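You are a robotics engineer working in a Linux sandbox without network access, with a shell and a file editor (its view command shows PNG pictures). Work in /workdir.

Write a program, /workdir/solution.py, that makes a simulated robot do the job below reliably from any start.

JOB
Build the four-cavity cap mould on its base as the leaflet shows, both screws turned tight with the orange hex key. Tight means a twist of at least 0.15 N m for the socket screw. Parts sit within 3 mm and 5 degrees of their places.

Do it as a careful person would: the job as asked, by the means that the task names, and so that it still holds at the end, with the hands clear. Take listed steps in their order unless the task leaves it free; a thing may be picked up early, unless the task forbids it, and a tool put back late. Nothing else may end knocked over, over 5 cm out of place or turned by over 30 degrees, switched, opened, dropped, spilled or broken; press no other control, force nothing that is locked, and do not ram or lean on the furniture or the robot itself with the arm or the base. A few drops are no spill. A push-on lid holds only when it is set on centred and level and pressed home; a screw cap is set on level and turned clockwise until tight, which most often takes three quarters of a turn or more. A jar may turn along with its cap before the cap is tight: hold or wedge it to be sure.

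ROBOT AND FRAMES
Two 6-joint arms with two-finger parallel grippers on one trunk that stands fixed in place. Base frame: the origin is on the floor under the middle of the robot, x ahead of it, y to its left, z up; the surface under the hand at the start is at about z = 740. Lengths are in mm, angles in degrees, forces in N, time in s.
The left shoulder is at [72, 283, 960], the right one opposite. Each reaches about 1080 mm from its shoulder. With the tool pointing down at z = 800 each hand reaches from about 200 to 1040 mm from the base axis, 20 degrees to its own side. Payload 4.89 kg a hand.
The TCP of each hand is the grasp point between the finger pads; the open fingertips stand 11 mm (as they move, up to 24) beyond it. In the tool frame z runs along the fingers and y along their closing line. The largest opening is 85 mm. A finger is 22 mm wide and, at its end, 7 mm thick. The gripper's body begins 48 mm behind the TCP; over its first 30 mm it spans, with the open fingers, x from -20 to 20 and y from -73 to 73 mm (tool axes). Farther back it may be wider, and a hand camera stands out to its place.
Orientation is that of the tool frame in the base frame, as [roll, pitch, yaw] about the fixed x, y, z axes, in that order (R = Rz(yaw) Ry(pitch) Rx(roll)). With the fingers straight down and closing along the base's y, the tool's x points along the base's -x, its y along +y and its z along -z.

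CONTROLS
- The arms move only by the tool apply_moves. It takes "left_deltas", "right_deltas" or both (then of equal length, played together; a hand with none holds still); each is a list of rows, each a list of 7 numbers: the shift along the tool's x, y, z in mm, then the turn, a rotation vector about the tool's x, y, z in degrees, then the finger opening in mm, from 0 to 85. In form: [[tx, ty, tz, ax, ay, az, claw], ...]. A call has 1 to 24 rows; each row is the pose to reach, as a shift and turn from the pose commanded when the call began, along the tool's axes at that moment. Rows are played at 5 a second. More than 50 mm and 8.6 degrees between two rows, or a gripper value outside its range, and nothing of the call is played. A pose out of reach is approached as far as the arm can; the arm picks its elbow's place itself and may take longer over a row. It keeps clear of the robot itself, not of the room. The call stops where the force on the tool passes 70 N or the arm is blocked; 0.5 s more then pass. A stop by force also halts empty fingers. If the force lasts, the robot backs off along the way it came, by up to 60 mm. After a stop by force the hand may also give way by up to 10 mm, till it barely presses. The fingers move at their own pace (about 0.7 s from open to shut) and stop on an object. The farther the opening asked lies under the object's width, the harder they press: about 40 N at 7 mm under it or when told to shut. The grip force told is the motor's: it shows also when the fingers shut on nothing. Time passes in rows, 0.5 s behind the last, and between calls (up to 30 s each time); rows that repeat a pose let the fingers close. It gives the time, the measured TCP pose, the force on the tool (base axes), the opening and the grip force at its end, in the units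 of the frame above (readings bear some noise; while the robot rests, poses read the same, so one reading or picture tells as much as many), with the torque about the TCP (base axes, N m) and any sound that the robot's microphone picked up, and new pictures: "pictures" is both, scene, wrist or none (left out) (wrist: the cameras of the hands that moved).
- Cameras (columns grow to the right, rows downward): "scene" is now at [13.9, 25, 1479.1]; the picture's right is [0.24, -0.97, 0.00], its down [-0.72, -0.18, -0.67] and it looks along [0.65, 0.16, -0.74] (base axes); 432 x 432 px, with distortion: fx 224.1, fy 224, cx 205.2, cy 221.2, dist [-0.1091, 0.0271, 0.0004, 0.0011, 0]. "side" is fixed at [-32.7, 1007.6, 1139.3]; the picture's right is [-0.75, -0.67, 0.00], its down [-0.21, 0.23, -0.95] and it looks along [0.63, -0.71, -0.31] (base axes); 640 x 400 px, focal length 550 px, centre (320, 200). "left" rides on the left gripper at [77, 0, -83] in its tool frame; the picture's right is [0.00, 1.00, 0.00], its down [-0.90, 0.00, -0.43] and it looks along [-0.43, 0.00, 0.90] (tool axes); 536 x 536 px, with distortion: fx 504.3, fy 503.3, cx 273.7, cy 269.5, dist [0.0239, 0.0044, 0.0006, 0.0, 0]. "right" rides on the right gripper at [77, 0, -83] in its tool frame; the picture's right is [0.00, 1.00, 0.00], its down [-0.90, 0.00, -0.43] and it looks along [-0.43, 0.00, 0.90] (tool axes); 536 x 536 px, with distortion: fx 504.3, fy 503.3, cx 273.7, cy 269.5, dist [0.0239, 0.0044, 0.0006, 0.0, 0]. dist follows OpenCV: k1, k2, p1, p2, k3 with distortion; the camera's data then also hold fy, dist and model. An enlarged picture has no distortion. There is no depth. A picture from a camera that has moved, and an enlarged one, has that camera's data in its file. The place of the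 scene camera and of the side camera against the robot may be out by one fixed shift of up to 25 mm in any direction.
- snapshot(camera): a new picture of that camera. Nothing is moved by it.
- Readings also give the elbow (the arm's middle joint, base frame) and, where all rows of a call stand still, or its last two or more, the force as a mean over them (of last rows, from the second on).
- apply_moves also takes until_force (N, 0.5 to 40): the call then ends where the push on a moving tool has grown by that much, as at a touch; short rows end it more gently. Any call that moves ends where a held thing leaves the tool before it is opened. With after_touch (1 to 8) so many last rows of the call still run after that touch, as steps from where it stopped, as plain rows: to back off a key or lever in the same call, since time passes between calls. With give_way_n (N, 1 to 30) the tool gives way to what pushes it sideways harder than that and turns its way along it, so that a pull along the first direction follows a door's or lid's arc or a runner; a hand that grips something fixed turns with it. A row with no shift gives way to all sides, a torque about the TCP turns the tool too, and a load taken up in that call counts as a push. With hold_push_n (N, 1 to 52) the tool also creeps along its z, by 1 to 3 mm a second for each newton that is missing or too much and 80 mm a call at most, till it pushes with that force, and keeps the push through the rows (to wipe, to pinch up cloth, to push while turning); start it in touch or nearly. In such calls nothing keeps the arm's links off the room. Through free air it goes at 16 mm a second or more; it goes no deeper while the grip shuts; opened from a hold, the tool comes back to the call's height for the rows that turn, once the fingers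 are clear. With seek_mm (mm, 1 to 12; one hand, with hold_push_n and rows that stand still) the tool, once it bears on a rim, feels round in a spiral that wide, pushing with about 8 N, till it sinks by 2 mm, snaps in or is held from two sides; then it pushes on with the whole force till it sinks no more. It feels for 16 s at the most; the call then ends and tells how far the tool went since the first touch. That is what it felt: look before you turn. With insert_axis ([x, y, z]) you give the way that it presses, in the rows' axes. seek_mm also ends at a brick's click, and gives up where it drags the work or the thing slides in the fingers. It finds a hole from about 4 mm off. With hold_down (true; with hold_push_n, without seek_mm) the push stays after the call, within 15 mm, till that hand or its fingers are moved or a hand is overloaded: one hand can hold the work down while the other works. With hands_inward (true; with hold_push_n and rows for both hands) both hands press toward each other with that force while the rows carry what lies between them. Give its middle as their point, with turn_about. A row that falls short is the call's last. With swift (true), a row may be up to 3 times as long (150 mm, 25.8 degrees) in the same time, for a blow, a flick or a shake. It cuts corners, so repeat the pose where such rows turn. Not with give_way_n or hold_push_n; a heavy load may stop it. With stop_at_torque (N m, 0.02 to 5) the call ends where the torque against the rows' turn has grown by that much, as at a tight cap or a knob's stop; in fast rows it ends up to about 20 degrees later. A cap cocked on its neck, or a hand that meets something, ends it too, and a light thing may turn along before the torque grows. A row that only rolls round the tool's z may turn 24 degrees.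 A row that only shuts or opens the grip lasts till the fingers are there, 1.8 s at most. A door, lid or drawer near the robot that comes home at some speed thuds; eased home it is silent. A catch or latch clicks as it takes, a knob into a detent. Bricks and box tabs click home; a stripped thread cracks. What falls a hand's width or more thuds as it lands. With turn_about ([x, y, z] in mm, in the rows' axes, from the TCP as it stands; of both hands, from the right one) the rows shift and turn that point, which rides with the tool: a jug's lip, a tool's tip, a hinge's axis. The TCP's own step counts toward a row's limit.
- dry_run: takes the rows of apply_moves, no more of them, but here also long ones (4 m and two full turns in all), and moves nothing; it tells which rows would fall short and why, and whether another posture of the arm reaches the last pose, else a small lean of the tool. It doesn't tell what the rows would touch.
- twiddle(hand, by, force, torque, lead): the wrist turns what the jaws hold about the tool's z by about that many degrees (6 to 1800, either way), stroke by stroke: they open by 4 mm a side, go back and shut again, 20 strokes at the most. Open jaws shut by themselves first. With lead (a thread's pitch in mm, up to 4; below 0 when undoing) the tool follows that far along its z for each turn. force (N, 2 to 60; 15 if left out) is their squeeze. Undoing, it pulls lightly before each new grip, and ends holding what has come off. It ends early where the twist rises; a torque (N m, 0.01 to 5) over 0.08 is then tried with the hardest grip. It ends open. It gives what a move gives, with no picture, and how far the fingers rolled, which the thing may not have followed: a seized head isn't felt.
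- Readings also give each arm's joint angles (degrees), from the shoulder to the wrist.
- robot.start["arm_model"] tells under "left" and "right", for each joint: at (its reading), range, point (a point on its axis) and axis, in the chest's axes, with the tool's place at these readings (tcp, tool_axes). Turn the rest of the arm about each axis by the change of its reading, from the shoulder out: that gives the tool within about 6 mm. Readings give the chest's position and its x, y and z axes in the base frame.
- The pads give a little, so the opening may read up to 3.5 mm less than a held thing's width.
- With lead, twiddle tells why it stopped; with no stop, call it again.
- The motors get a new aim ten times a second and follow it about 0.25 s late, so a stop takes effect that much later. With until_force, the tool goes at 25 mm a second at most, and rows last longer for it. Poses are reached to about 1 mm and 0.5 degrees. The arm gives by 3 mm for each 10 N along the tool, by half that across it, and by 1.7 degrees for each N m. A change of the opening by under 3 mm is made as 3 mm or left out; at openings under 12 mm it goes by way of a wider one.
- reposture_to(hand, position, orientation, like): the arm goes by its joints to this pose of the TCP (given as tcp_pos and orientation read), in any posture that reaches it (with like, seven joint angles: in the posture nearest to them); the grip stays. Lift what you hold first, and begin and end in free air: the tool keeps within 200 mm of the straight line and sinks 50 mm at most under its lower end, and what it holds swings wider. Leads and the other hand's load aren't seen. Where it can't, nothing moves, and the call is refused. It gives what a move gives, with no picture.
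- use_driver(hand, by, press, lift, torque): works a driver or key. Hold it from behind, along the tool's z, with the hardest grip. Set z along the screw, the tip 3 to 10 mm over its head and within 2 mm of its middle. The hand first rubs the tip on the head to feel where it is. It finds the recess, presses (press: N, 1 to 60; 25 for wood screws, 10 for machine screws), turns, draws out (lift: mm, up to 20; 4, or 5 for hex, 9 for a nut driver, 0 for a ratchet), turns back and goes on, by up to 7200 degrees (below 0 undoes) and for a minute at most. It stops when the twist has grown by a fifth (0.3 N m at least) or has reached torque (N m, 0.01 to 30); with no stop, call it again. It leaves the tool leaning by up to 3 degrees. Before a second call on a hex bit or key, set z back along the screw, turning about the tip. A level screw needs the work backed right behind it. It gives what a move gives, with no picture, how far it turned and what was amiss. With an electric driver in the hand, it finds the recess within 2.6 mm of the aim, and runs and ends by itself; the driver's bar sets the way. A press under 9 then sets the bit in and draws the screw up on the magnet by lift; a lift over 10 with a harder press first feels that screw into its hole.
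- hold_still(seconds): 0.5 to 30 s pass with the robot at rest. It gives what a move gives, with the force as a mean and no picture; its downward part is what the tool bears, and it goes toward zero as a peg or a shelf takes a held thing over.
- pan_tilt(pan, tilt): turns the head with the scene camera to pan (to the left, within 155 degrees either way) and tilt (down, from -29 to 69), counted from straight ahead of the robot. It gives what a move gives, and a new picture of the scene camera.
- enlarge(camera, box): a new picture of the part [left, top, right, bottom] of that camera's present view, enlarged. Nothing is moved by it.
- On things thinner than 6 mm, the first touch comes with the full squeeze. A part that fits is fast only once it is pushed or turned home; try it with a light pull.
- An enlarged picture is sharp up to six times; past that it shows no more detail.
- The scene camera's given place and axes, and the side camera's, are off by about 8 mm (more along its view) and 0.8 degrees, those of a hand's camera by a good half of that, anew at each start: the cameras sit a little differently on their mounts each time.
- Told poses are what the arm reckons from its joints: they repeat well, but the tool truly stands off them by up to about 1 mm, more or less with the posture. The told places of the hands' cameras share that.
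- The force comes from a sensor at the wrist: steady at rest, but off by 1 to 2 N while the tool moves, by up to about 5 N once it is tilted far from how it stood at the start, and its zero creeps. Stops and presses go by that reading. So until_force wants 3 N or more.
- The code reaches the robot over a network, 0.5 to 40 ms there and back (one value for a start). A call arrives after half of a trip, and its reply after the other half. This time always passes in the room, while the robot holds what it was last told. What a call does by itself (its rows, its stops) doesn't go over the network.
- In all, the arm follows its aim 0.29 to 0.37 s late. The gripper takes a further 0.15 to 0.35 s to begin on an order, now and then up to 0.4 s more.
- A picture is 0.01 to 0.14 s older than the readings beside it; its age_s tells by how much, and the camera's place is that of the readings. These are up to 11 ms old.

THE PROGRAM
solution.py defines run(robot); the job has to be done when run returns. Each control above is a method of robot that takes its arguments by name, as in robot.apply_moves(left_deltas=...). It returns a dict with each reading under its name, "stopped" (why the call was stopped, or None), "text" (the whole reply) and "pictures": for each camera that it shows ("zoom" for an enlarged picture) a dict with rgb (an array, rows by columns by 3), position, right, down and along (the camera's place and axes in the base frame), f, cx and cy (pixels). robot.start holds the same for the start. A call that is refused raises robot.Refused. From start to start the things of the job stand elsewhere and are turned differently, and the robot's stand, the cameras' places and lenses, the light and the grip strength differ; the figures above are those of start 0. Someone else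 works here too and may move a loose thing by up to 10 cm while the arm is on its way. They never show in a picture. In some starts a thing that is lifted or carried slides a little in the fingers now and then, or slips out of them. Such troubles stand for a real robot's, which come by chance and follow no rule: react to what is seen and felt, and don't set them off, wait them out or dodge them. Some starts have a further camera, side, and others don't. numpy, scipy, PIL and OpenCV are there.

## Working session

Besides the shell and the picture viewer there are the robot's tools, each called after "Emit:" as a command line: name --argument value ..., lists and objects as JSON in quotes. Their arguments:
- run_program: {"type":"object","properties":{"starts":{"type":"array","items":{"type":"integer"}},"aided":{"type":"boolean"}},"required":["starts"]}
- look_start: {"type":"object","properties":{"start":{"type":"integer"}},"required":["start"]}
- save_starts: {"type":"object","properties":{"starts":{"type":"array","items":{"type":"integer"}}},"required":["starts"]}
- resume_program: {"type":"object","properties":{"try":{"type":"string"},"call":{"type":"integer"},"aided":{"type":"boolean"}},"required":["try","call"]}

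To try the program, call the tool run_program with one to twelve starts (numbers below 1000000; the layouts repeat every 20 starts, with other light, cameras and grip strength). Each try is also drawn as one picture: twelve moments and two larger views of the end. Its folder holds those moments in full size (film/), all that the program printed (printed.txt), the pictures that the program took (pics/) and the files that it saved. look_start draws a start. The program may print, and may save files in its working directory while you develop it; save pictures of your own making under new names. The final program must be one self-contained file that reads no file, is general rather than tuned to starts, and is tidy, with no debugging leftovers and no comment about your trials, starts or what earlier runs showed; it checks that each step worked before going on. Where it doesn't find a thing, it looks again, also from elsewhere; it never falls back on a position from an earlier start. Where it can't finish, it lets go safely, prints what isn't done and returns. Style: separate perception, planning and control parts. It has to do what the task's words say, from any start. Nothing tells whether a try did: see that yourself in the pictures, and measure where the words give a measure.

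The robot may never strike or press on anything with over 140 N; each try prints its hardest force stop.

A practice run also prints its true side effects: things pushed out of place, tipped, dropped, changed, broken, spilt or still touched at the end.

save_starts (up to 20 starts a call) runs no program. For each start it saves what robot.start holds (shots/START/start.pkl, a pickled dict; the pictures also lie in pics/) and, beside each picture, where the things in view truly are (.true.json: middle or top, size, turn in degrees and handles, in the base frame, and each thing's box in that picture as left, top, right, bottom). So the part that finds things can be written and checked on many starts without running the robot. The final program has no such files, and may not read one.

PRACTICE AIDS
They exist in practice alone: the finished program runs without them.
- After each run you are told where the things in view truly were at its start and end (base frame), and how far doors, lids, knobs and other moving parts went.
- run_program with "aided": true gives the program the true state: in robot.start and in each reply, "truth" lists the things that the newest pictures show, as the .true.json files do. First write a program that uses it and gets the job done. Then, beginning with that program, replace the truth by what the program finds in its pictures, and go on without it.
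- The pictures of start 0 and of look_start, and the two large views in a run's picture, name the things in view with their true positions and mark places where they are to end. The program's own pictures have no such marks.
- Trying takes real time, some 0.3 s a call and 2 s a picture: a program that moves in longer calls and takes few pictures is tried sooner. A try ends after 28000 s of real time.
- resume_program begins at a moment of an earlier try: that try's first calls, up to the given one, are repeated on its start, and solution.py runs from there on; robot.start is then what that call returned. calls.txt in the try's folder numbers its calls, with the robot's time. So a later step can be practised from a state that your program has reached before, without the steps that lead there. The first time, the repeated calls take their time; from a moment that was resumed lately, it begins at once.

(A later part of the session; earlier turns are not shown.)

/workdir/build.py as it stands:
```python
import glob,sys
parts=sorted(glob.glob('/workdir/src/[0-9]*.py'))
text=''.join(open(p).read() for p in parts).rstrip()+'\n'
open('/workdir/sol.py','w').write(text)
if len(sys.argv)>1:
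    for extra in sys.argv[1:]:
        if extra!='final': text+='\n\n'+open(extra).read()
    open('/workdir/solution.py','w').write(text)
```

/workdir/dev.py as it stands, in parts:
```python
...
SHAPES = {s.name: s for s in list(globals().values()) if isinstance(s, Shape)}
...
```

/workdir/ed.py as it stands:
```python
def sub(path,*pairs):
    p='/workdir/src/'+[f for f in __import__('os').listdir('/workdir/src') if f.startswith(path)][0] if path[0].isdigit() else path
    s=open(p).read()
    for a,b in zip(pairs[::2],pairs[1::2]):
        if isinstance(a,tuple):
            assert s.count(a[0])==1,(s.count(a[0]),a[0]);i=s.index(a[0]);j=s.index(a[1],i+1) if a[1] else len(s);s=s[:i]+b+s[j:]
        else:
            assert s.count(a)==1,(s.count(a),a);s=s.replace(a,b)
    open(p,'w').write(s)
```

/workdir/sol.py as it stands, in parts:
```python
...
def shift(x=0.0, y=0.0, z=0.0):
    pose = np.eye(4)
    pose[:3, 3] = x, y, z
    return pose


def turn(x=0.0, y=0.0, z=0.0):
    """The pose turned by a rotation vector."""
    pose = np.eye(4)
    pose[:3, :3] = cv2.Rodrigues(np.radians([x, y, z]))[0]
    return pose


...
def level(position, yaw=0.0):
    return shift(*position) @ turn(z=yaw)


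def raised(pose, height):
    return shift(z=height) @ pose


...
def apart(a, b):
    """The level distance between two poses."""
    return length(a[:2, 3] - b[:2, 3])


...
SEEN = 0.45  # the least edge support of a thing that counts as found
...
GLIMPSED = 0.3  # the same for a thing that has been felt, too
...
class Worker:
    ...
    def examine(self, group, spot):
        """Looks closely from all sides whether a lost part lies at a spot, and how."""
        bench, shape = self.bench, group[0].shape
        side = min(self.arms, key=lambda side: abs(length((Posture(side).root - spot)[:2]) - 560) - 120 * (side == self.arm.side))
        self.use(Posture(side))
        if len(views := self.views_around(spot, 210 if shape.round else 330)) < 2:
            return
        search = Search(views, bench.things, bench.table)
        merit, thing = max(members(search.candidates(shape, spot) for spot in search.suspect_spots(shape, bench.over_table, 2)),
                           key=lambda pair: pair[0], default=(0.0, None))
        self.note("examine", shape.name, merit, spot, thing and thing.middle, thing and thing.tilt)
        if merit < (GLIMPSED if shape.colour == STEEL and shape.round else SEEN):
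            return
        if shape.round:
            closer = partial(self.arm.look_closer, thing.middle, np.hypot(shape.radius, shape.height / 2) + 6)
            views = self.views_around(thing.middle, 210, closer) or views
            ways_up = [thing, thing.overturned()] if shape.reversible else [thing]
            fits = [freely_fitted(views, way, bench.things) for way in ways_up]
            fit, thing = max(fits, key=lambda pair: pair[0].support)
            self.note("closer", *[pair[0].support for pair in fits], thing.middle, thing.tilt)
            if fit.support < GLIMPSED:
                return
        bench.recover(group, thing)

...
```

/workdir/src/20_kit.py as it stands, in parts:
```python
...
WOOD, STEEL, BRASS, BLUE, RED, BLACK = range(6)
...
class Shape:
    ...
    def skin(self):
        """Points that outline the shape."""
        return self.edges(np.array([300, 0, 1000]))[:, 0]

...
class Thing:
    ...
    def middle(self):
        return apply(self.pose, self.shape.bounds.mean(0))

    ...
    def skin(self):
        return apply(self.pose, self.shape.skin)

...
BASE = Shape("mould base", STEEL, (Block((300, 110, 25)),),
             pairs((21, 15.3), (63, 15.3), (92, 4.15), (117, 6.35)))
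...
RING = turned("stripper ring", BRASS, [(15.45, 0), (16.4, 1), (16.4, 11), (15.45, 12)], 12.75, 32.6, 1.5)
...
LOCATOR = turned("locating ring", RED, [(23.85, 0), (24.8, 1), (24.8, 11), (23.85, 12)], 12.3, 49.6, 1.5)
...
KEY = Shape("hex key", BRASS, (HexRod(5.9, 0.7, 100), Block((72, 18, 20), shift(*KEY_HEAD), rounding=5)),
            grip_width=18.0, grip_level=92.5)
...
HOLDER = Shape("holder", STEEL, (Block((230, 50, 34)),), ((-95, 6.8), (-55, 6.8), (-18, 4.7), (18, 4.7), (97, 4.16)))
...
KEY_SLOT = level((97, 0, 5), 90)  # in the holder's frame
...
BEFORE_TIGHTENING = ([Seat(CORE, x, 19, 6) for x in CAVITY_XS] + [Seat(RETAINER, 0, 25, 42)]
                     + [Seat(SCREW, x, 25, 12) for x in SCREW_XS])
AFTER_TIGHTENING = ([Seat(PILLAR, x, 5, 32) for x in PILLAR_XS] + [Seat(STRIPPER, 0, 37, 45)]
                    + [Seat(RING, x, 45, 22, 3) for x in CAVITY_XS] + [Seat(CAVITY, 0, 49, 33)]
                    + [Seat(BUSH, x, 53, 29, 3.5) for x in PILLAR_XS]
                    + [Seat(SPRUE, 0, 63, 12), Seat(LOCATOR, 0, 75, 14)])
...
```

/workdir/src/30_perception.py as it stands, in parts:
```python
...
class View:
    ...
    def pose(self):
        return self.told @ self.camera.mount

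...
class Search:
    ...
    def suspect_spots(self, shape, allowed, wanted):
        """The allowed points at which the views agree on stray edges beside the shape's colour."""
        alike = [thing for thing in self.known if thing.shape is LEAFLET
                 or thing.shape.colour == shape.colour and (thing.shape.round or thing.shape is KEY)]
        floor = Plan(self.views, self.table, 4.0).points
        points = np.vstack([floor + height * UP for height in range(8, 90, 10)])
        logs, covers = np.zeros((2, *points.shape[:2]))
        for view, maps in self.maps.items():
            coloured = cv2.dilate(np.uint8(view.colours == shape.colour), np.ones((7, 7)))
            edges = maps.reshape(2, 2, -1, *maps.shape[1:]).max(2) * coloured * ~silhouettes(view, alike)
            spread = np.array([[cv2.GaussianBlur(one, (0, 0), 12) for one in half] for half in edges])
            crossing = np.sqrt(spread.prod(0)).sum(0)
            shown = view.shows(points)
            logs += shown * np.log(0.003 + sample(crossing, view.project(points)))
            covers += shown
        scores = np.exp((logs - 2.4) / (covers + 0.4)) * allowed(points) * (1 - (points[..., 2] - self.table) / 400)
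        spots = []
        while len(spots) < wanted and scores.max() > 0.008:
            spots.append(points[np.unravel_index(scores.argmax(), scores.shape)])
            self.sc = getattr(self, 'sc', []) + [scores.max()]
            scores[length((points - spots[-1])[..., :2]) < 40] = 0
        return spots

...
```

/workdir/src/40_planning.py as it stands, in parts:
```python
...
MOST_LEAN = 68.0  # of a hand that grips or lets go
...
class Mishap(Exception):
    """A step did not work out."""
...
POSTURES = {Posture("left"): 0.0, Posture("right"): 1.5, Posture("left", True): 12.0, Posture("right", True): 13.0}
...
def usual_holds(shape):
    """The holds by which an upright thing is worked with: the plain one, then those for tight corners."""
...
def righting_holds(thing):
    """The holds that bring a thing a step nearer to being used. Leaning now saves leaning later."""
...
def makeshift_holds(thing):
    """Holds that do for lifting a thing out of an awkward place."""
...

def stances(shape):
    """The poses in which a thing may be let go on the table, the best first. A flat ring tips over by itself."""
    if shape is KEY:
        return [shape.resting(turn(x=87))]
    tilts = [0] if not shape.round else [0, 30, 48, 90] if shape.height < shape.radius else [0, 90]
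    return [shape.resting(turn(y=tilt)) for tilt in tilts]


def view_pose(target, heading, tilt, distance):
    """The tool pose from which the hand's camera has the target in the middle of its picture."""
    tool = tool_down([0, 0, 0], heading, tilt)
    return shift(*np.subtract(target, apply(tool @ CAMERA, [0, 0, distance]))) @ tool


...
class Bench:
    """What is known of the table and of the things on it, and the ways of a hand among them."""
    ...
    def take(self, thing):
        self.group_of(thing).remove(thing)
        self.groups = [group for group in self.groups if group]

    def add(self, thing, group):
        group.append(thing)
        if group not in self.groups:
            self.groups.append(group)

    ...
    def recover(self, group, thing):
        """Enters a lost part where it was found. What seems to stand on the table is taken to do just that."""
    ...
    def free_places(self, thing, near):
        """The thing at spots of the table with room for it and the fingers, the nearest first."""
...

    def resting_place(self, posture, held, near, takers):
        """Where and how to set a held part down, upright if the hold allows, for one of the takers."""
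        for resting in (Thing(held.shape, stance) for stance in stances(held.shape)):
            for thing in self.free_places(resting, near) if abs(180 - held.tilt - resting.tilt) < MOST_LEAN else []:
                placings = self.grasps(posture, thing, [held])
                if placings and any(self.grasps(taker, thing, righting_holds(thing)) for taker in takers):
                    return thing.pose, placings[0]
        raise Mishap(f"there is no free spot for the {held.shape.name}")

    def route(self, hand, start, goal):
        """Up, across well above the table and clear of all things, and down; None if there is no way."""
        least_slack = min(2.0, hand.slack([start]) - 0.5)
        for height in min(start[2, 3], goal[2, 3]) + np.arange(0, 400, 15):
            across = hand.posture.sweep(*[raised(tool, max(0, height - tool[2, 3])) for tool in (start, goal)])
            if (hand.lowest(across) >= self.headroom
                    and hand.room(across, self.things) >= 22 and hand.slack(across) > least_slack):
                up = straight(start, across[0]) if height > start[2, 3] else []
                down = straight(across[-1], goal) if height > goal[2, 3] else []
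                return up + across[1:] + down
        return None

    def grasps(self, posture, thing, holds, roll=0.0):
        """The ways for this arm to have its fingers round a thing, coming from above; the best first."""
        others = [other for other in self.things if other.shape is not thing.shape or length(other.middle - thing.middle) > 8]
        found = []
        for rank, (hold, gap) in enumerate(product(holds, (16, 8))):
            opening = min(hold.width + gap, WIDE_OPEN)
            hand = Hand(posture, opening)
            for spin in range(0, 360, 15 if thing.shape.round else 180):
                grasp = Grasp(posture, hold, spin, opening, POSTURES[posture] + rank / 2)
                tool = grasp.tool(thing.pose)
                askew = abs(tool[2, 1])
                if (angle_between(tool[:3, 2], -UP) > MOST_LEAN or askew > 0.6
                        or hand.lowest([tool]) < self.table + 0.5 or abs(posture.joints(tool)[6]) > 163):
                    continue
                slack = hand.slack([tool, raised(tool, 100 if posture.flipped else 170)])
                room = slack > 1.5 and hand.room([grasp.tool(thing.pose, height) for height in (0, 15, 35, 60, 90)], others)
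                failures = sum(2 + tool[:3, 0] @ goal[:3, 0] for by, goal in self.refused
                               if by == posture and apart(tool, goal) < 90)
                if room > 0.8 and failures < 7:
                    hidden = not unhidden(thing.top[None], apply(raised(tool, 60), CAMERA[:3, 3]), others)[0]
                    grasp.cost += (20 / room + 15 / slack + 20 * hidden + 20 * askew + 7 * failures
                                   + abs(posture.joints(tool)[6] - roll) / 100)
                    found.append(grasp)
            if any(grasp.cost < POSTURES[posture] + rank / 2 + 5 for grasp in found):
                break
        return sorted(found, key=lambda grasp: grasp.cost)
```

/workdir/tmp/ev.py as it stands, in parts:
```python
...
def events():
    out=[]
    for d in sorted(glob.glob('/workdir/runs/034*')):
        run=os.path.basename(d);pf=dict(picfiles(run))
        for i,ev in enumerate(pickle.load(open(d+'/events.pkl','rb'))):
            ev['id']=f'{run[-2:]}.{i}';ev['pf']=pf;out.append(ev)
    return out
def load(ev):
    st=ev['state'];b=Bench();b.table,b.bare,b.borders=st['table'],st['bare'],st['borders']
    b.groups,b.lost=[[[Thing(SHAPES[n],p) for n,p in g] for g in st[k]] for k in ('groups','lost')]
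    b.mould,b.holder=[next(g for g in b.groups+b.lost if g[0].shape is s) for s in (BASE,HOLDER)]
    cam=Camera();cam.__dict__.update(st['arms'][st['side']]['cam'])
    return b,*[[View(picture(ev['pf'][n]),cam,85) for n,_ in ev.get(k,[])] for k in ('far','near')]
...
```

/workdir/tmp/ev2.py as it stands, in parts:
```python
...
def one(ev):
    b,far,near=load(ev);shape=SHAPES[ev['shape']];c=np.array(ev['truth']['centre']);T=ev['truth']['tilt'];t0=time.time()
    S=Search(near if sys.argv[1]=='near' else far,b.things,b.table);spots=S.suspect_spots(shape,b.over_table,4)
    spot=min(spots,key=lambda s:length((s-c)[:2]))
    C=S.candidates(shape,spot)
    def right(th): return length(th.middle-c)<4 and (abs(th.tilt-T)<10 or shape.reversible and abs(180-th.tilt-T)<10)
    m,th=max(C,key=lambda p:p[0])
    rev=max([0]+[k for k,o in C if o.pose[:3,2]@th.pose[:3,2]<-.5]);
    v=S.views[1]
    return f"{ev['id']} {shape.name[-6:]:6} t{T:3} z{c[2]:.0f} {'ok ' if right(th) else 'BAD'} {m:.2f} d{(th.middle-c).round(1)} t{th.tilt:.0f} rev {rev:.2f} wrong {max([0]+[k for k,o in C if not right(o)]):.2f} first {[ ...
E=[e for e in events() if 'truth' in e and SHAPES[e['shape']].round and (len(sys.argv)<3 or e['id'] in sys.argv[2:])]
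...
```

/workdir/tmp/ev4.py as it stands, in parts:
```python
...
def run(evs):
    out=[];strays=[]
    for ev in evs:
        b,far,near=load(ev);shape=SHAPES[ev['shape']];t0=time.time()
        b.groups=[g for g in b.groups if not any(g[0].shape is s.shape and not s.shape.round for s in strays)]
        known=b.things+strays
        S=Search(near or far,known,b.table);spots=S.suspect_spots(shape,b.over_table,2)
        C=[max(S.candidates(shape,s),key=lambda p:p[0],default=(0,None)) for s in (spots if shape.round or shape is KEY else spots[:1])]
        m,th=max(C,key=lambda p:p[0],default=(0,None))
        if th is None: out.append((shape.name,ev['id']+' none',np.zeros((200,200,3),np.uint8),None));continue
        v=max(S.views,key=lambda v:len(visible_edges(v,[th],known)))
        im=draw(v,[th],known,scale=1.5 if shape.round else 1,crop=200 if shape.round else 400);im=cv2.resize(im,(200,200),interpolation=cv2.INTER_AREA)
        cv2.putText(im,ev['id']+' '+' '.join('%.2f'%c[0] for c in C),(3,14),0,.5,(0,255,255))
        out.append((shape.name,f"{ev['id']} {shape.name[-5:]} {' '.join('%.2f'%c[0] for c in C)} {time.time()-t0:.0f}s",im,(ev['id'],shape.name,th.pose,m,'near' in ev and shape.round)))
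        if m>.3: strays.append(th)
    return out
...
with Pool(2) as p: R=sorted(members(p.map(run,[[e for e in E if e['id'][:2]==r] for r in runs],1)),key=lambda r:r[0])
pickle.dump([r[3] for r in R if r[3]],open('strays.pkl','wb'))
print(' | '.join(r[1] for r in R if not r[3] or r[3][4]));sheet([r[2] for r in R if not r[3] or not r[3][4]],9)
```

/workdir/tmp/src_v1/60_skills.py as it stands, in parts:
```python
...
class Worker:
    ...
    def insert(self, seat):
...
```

View /workdir/tmp/a.png

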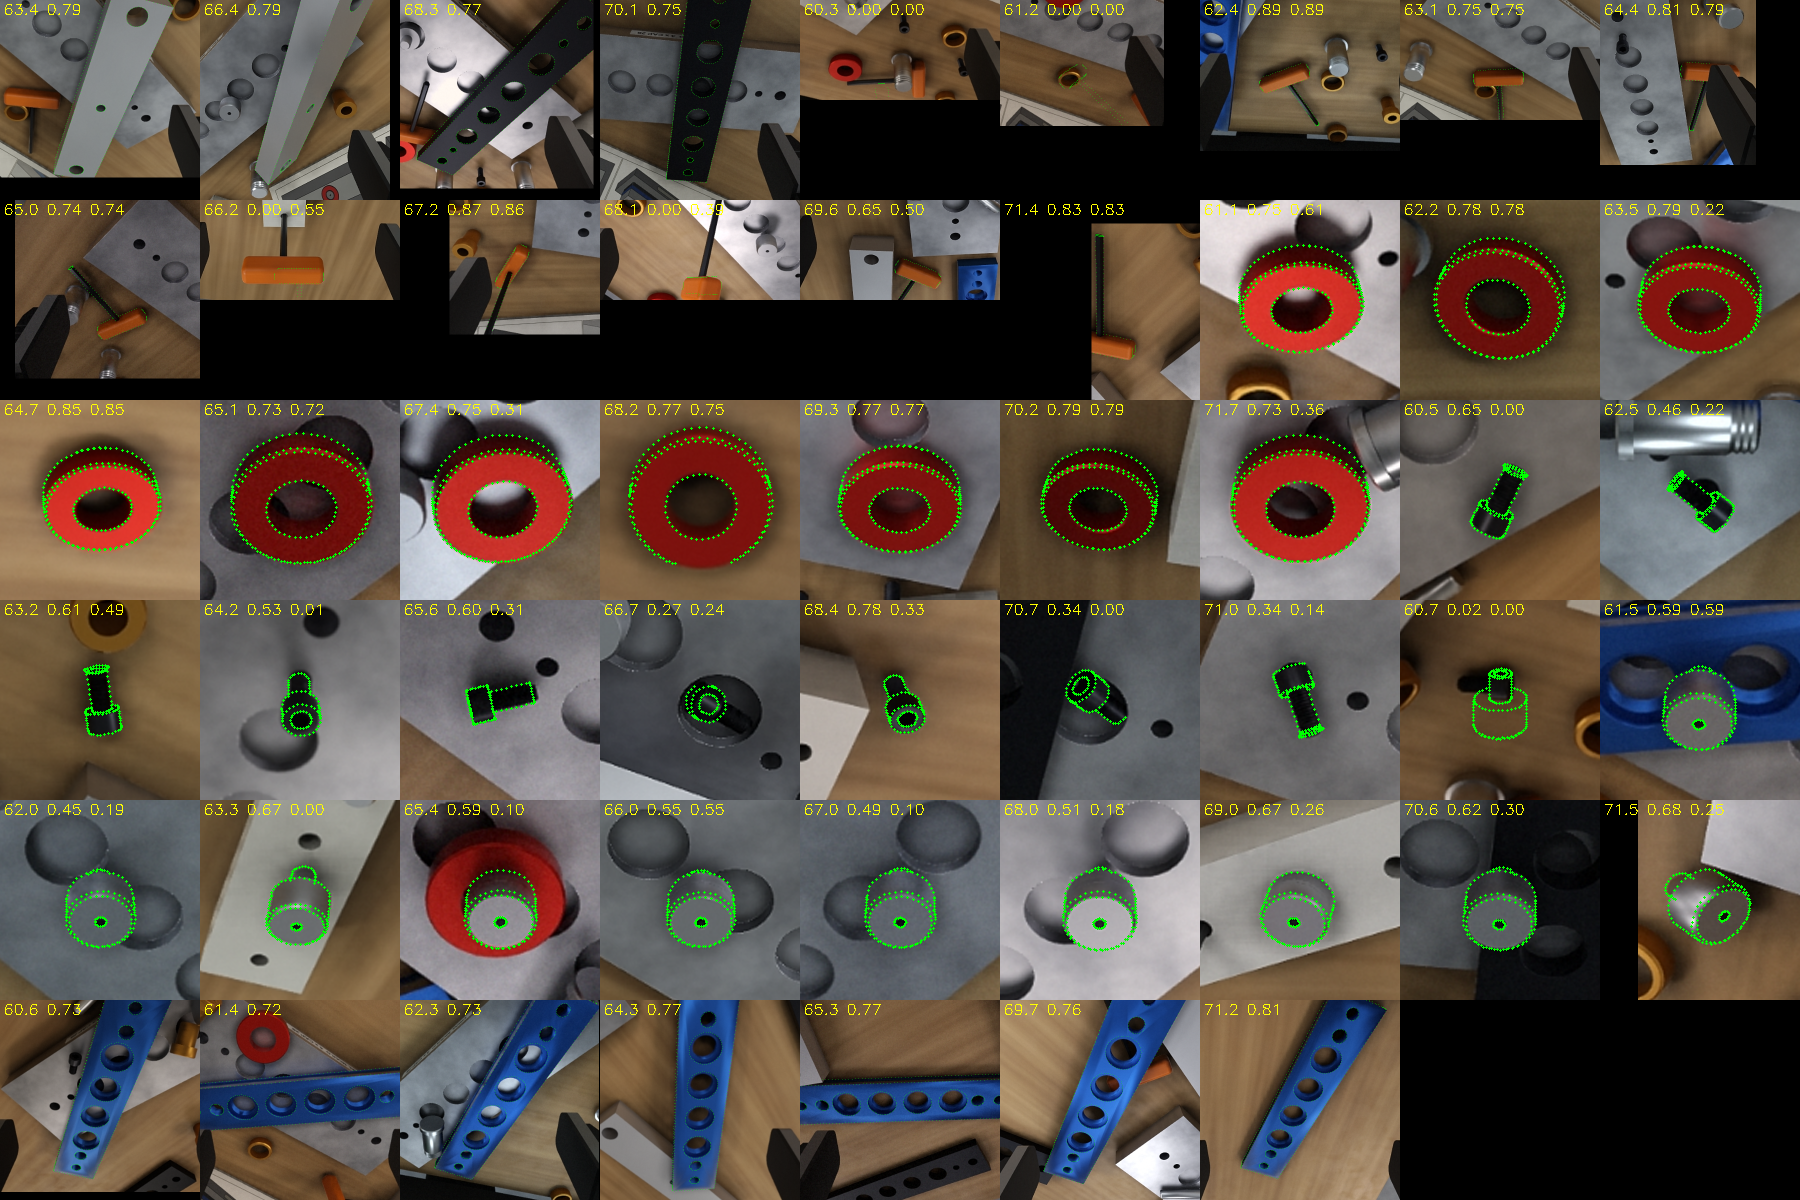

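```bash
cd /workdir && cat > tmp/e8.py <<'EOF'
import sys; sys.path.insert(0,'/workdir')
from ed import sub
sub('30', "for height in range(8, 90, 10)])", "for height in np.arange(8, max(95, shape.height + 50), 10)])",
"            self.sc = getattr(self, 'sc', []) + [scores.max()]\n", "")
sub('40', ('    def resting_place(', '    def route('), '''    def resting_place(self, posture, held, near, takers):
        """Where and how to set a held part down, upright if the hold allows, for one of the takers."""
        for resting in (Thing(held.shape, stance) for stance in stances(held.shape)):
            if abs(180 - held.tilt - resting.tilt) > MOST_LEAN:
                continue
            for thing in islice(self.free_places(resting, near), 900):
                settled = thing if not 1 < thing.tilt < 60 else Thing(held.shape, level([*thing.middle[:2], self.table]))
                placings = self.grasps(posture, thing, [held])
                if placings and any(self.grasps(taker, settled, righting_holds(settled)) for taker in takers):
                    return thing.pose, placings[0]
        raise Mishap(f"there is no free spot for the {held.shape.name}")

''')
EOF
python3 tmp/e8.py && python3 build.py && cat > tmp/ev5.py <<'EOF'
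from ev import *
from multiprocessing import Pool
cv2.setNumThreads(1)
S={s[0]:s for s in pickle.load(open('strays.pkl','rb'))}
def best(b,thing,postures,holds):
    o=[g for p in postures for g in b.grasps(p,thing,holds)[:1]]
    return min(o,default=None,key=lambda g:g.cost)
def run(ev):
    if ev['id'] not in S or S[ev['id']][3]<.3 or ev['id'] in('66.2','68.1'): return None
    st=ev['state'];b=Bench();b.table,b.bare,b.borders=st['table'],st['bare'],st['borders']
    b.groups,b.lost=[[[Thing(SHAPES[n],p) for n,p in g] for g in st[k]] for k in ('groups','lost')]
    b.mould,b.holder=[next(g for g in b.groups+b.lost if g[0].shape is s) for s in (BASE,HOLDER)]
    shape=SHAPES[ev['shape']];t0=time.time()
    th=Thing(shape,S[ev['id']][2]);b.recover(b.lost[-1],th)
    seat=b.holder[0].pose@KEY_SLOT if shape is KEY else (lambda s:b.mould[0].pose@shift(s.x,0,s.level+s.proud))([s for s in BEFORE_TIGHTENING+AFTER_TIGHTENING if s.shape is shape][0])
    b.take(th);able=[p for p in POSTURES if b.grasps(p,Thing(shape,seat),usual_holds(shape)[:1])];b.add(th,[])
    out=f"{shape.name[-8:]} {ev['id']} z{th.skin[:,2].min()-b.table:.0f} a{len(able)}:"
    for i in range(5):
        H=righting_holds(th);g=best(b,th,able,H);out+=f" t{th.tilt:.0f}"
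        if g and th.upright: out+=' OK';break
        if not g:
            H=H+makeshift_holds(th);g=best(b,th,POSTURES,H);out+='m'
        if not g: out+=' NOGRASP';break
        out+=f"[{H.index(g.hold)} c{g.cost:.0f}]"
        b.take(th)
        try: pose,pl=b.resting_place(g.posture,g.hold,th.middle,able)
        except Mishap: out+=' NOSPOT';break
        out+=f"d{apart(pose,th.pose):.0f} c{pl.cost:.0f}";th=Thing(shape,pose)
        if 1<th.tilt<60: out+=f'~{th.tilt:.0f}';th=Thing(shape,level([*th.middle[:2],b.table]))
        b.add(th,[])
    return out+f" {time.time()-t0:.0f}s"
E=[e for e in events() if len(sys.argv)<2 or e['id'] in sys.argv[1:] or e['shape'].split()[-1] in sys.argv[1:]]
with Pool(2) as p: print('\n'.join(sorted(r for r in p.map(run,E,1) if r and (len(sys.argv)>1 or r.count(' t')>1 or 'OK' not in r))))
EOF
cd tmp && time python3 ev5.py
```

```text
core 60.2 z25 a2: t95[3 c8]d100 c3 t0 OK 2s
core 61.0 z1 a3: t98[0 c16]d62 c15 t0 OK 2s
core 62.1 z21 a2: t86[3 c8]d99 c1 t0 OK 2s
core 63.0 z-0 a3: t94[0 c4]d27 c1 t0 OK 2s
core 64.0 z-0 a2: t94[2 c7]d17 c3 t90[0 c5]d24 c2 t0 OK 2s
core 65.2 z22 a3: t90[3 c10]d143 c2 t0 OK 3s
core 70.0 z5 a2: t57[3 c9]d47 c1 t0 OK 2s
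core 71.6 z22 a3: t89[3 c9]d110 c2 t0 OK 2s
e pillar 60.0 z-1 a2: t90[9 c15]d45 c1 t0 OK 1s
e pillar 61.7 z-2 a2: t89[9 c12]d59 c1 t0 OK 1s
e pillar 65.5 z-1 a2: t89[9 c15]d44 c1 t0 OK 1s
e pillar 68.6 z24 a2: t90m[19 c27] NOSPOT 18s
e pillar 69.2 z25 a2: t89[9 c22]d117 c1 t0 OK 2s
e pillar 70.3 z-1 a2: t89m[116 c125]d37 c3 t90[11 c14]d38 c1 t0 OK 8s
et screw 60.5 z25 a2: t79[9 c18]d76 c2 t0 OK 3s
et screw 62.5 z25 a2: t82[11 c21]d94 c3 t0 OK 2s
et screw 63.2 z-0 a3: t79[6 c11]d25 c5 t0 OK 2s
et screw 65.6 z24 a2: t78[11 c21]d99 c1 t0 OK 2s
et screw 70.7 z19 a2: t67m NOGRASP 14s
et screw 71.0 z19 a3: t133m[36 c75] NOSPOT 28s
hex key 62.4 z0 a2: t90m[12 c19]d139 c5 t87[0 c4]d0 c4 t87[0 c4]d0 c4 t87[0 c4]d0 c4 t87[0 c4]d0 c4 1s
hex key 63.1 z-1 a2: t92m[28 c43]d93 c3 t87[4 c11]d0 c7 t87[4 c11]d0 c7 t87[4 c11]d0 c7 t87[4 c11]d0 c7 3s
hex key 64.4 z1 a1: t90m[37 c38]d155 c4 t87[1 c9]d0 c8 t87[1 c9]d0 c8 t87[1 c9]d0 c8 t87[1 c9]d0 c8 2s
hex key 65.0 z-0 a2: t90[4 c19]d100 c2 t87[0 c2]d0 c2 t87[0 c2]d0 c2 t87[0 c2]d0 c2 t87[0 c2]d0 c2 1s
hex key 67.2 z4 a2: t179[4 c12] NOSPOT 8s
hex key 69.6 z2 a1: t109m[41 c50]d202 c3 t87[1 c8]d0 c7 t87[1 c8]d0 c7 t87[1 c8]d0 c7 t87[1 c8]d0 c7 4s
hex key 71.4 z-1 a2: t90[3 c7]d125 c5 t87[0 c8]d0 c8 t87[0 c8]d0 c8 t87[0 c8]d0 c8 t87[0 c8]d0 c8 1s
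ide bush 60.1 z18 a2: t66[3 c8]d106 c1 t0 OK 2s
ide bush 61.3 z24 a2: t82[3 c8]d59 c3 t0 OK 2s
ide bush 63.7 z-1 a2: t82[11 c24]d109 c2 t0 OK 2s
ide bush 64.6 z24 a2: t83[3 c9]d86 c3 t0 OK 1s
ide bush 66.5 z-1 a2: t82[8 c30]d75 c2 t0 OK 2s
ide bush 67.5 z24 a2: t83[3 c9]d116 c1 t0 OK 2s
ide bush 69.4 z-0 a2: t83[6 c17]d40 c2 t0 OK 2s
ide bush 70.5 z19 a2: t66[3 c10]d98 c7 t0 OK 2s
ide bush 71.1 z-1 a2: t83[2 c8]d71 c6 t0 OK 2s
per ring 60.4 z-0 a2: t47[4 c10]d99 c1 t0 OK 2s
rue bush 71.5 z-1 a3: t57[11 c34]d70 c1 t0 OK 3s
ty plate 66.4 z1 a2: t46m NOGRASP 0s
real	1m42.913s
user	3m9.345s
sys	0m2.209s
```

```bash
cd /workdir && cat > tmp/e9.py <<'EOF'
import sys; sys.path.insert(0,'/workdir')
from ed import sub
sub('40', ('def stances(', 'def view_pose('), '''def stances(shape):
    """The poses in which a thing may be let go on the table, the best first. A flat ring tips over by itself."""
    lying = [raised(shape.resting(turn(x=87)), height) for height in (0, 4, 8)]
    standing = [shape.resting(turn(y=tilt)) for tilt in ((0, 30, 48) if shape in (RING, LOCATOR) else (0,))]
    return lying if shape is KEY else standing + lying * shape.round


''', "askew > 0.6", "askew > 0.8")
sub('60', "if merit < (GLIMPSED if shape.colour == STEEL and shape.round else SEEN):", "if merit < (GLIMPSED if shape.round and shape.colour in (STEEL, BLACK) else SEEN):")
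sub('/workdir/tmp/ev5.py', "        try: pose,pl", "        if shape is KEY and g.hold.tilt>130 and b.grasps(g.posture,Thing(KEY,seat),[g.hold]): out+=' HOLDER';break\n        try: pose,pl")
EOF
python3 tmp/e9.py && python3 build.py dev.py && cd tmp && time python3 ev5.py key 68.6 71.0 66.4 70.3 64.0; cd .. ; echo '{"drops":4,"tail":1300}' > cfg.json
```

```text
core 64.0 z-0 a2: t94[2 c7]d36 c3 t87[0 c3]d24 c2 t0 OK 1s
e pillar 68.6 z24 a2: t90m[19 c27]d106 c5 t87[2 c8]d38 c1 t0 OK 22s
e pillar 70.3 z-1 a2: t89m[116 c125]d80 c3 t87[3 c7]d38 c1 t0 OK 8s
et screw 71.0 z19 a3: t133m[36 c75]d130 c4 t87[3 c10]d12 c3 t0 OK 41s
hex key 62.4 z0 a2: t90m[12 c19]d139 c5 t87[0 c4] HOLDER 1s
hex key 63.1 z-1 a2: t92m[28 c43]d93 c3 t87[4 c11] HOLDER 2s
hex key 64.4 z1 a1: t90m[37 c38]d155 c4 t87[1 c9] HOLDER 2s
hex key 65.0 z-0 a2: t90[4 c19] HOLDER 0s
hex key 67.2 z4 a2: t179[4 c12]d103 c4 t87[0 c5] HOLDER 9s
hex key 69.6 z2 a1: t109m[41 c50]d202 c3 t87[1 c8] HOLDER 3s
hex key 71.4 z-1 a2: t90[3 c7] HOLDER 0s
ty plate 66.4 z1 a2: t46[4 c24]d296 c2 t0 OK 1s
real	1m6.180s
user	1m29.871s
sys	0m2.116s
```

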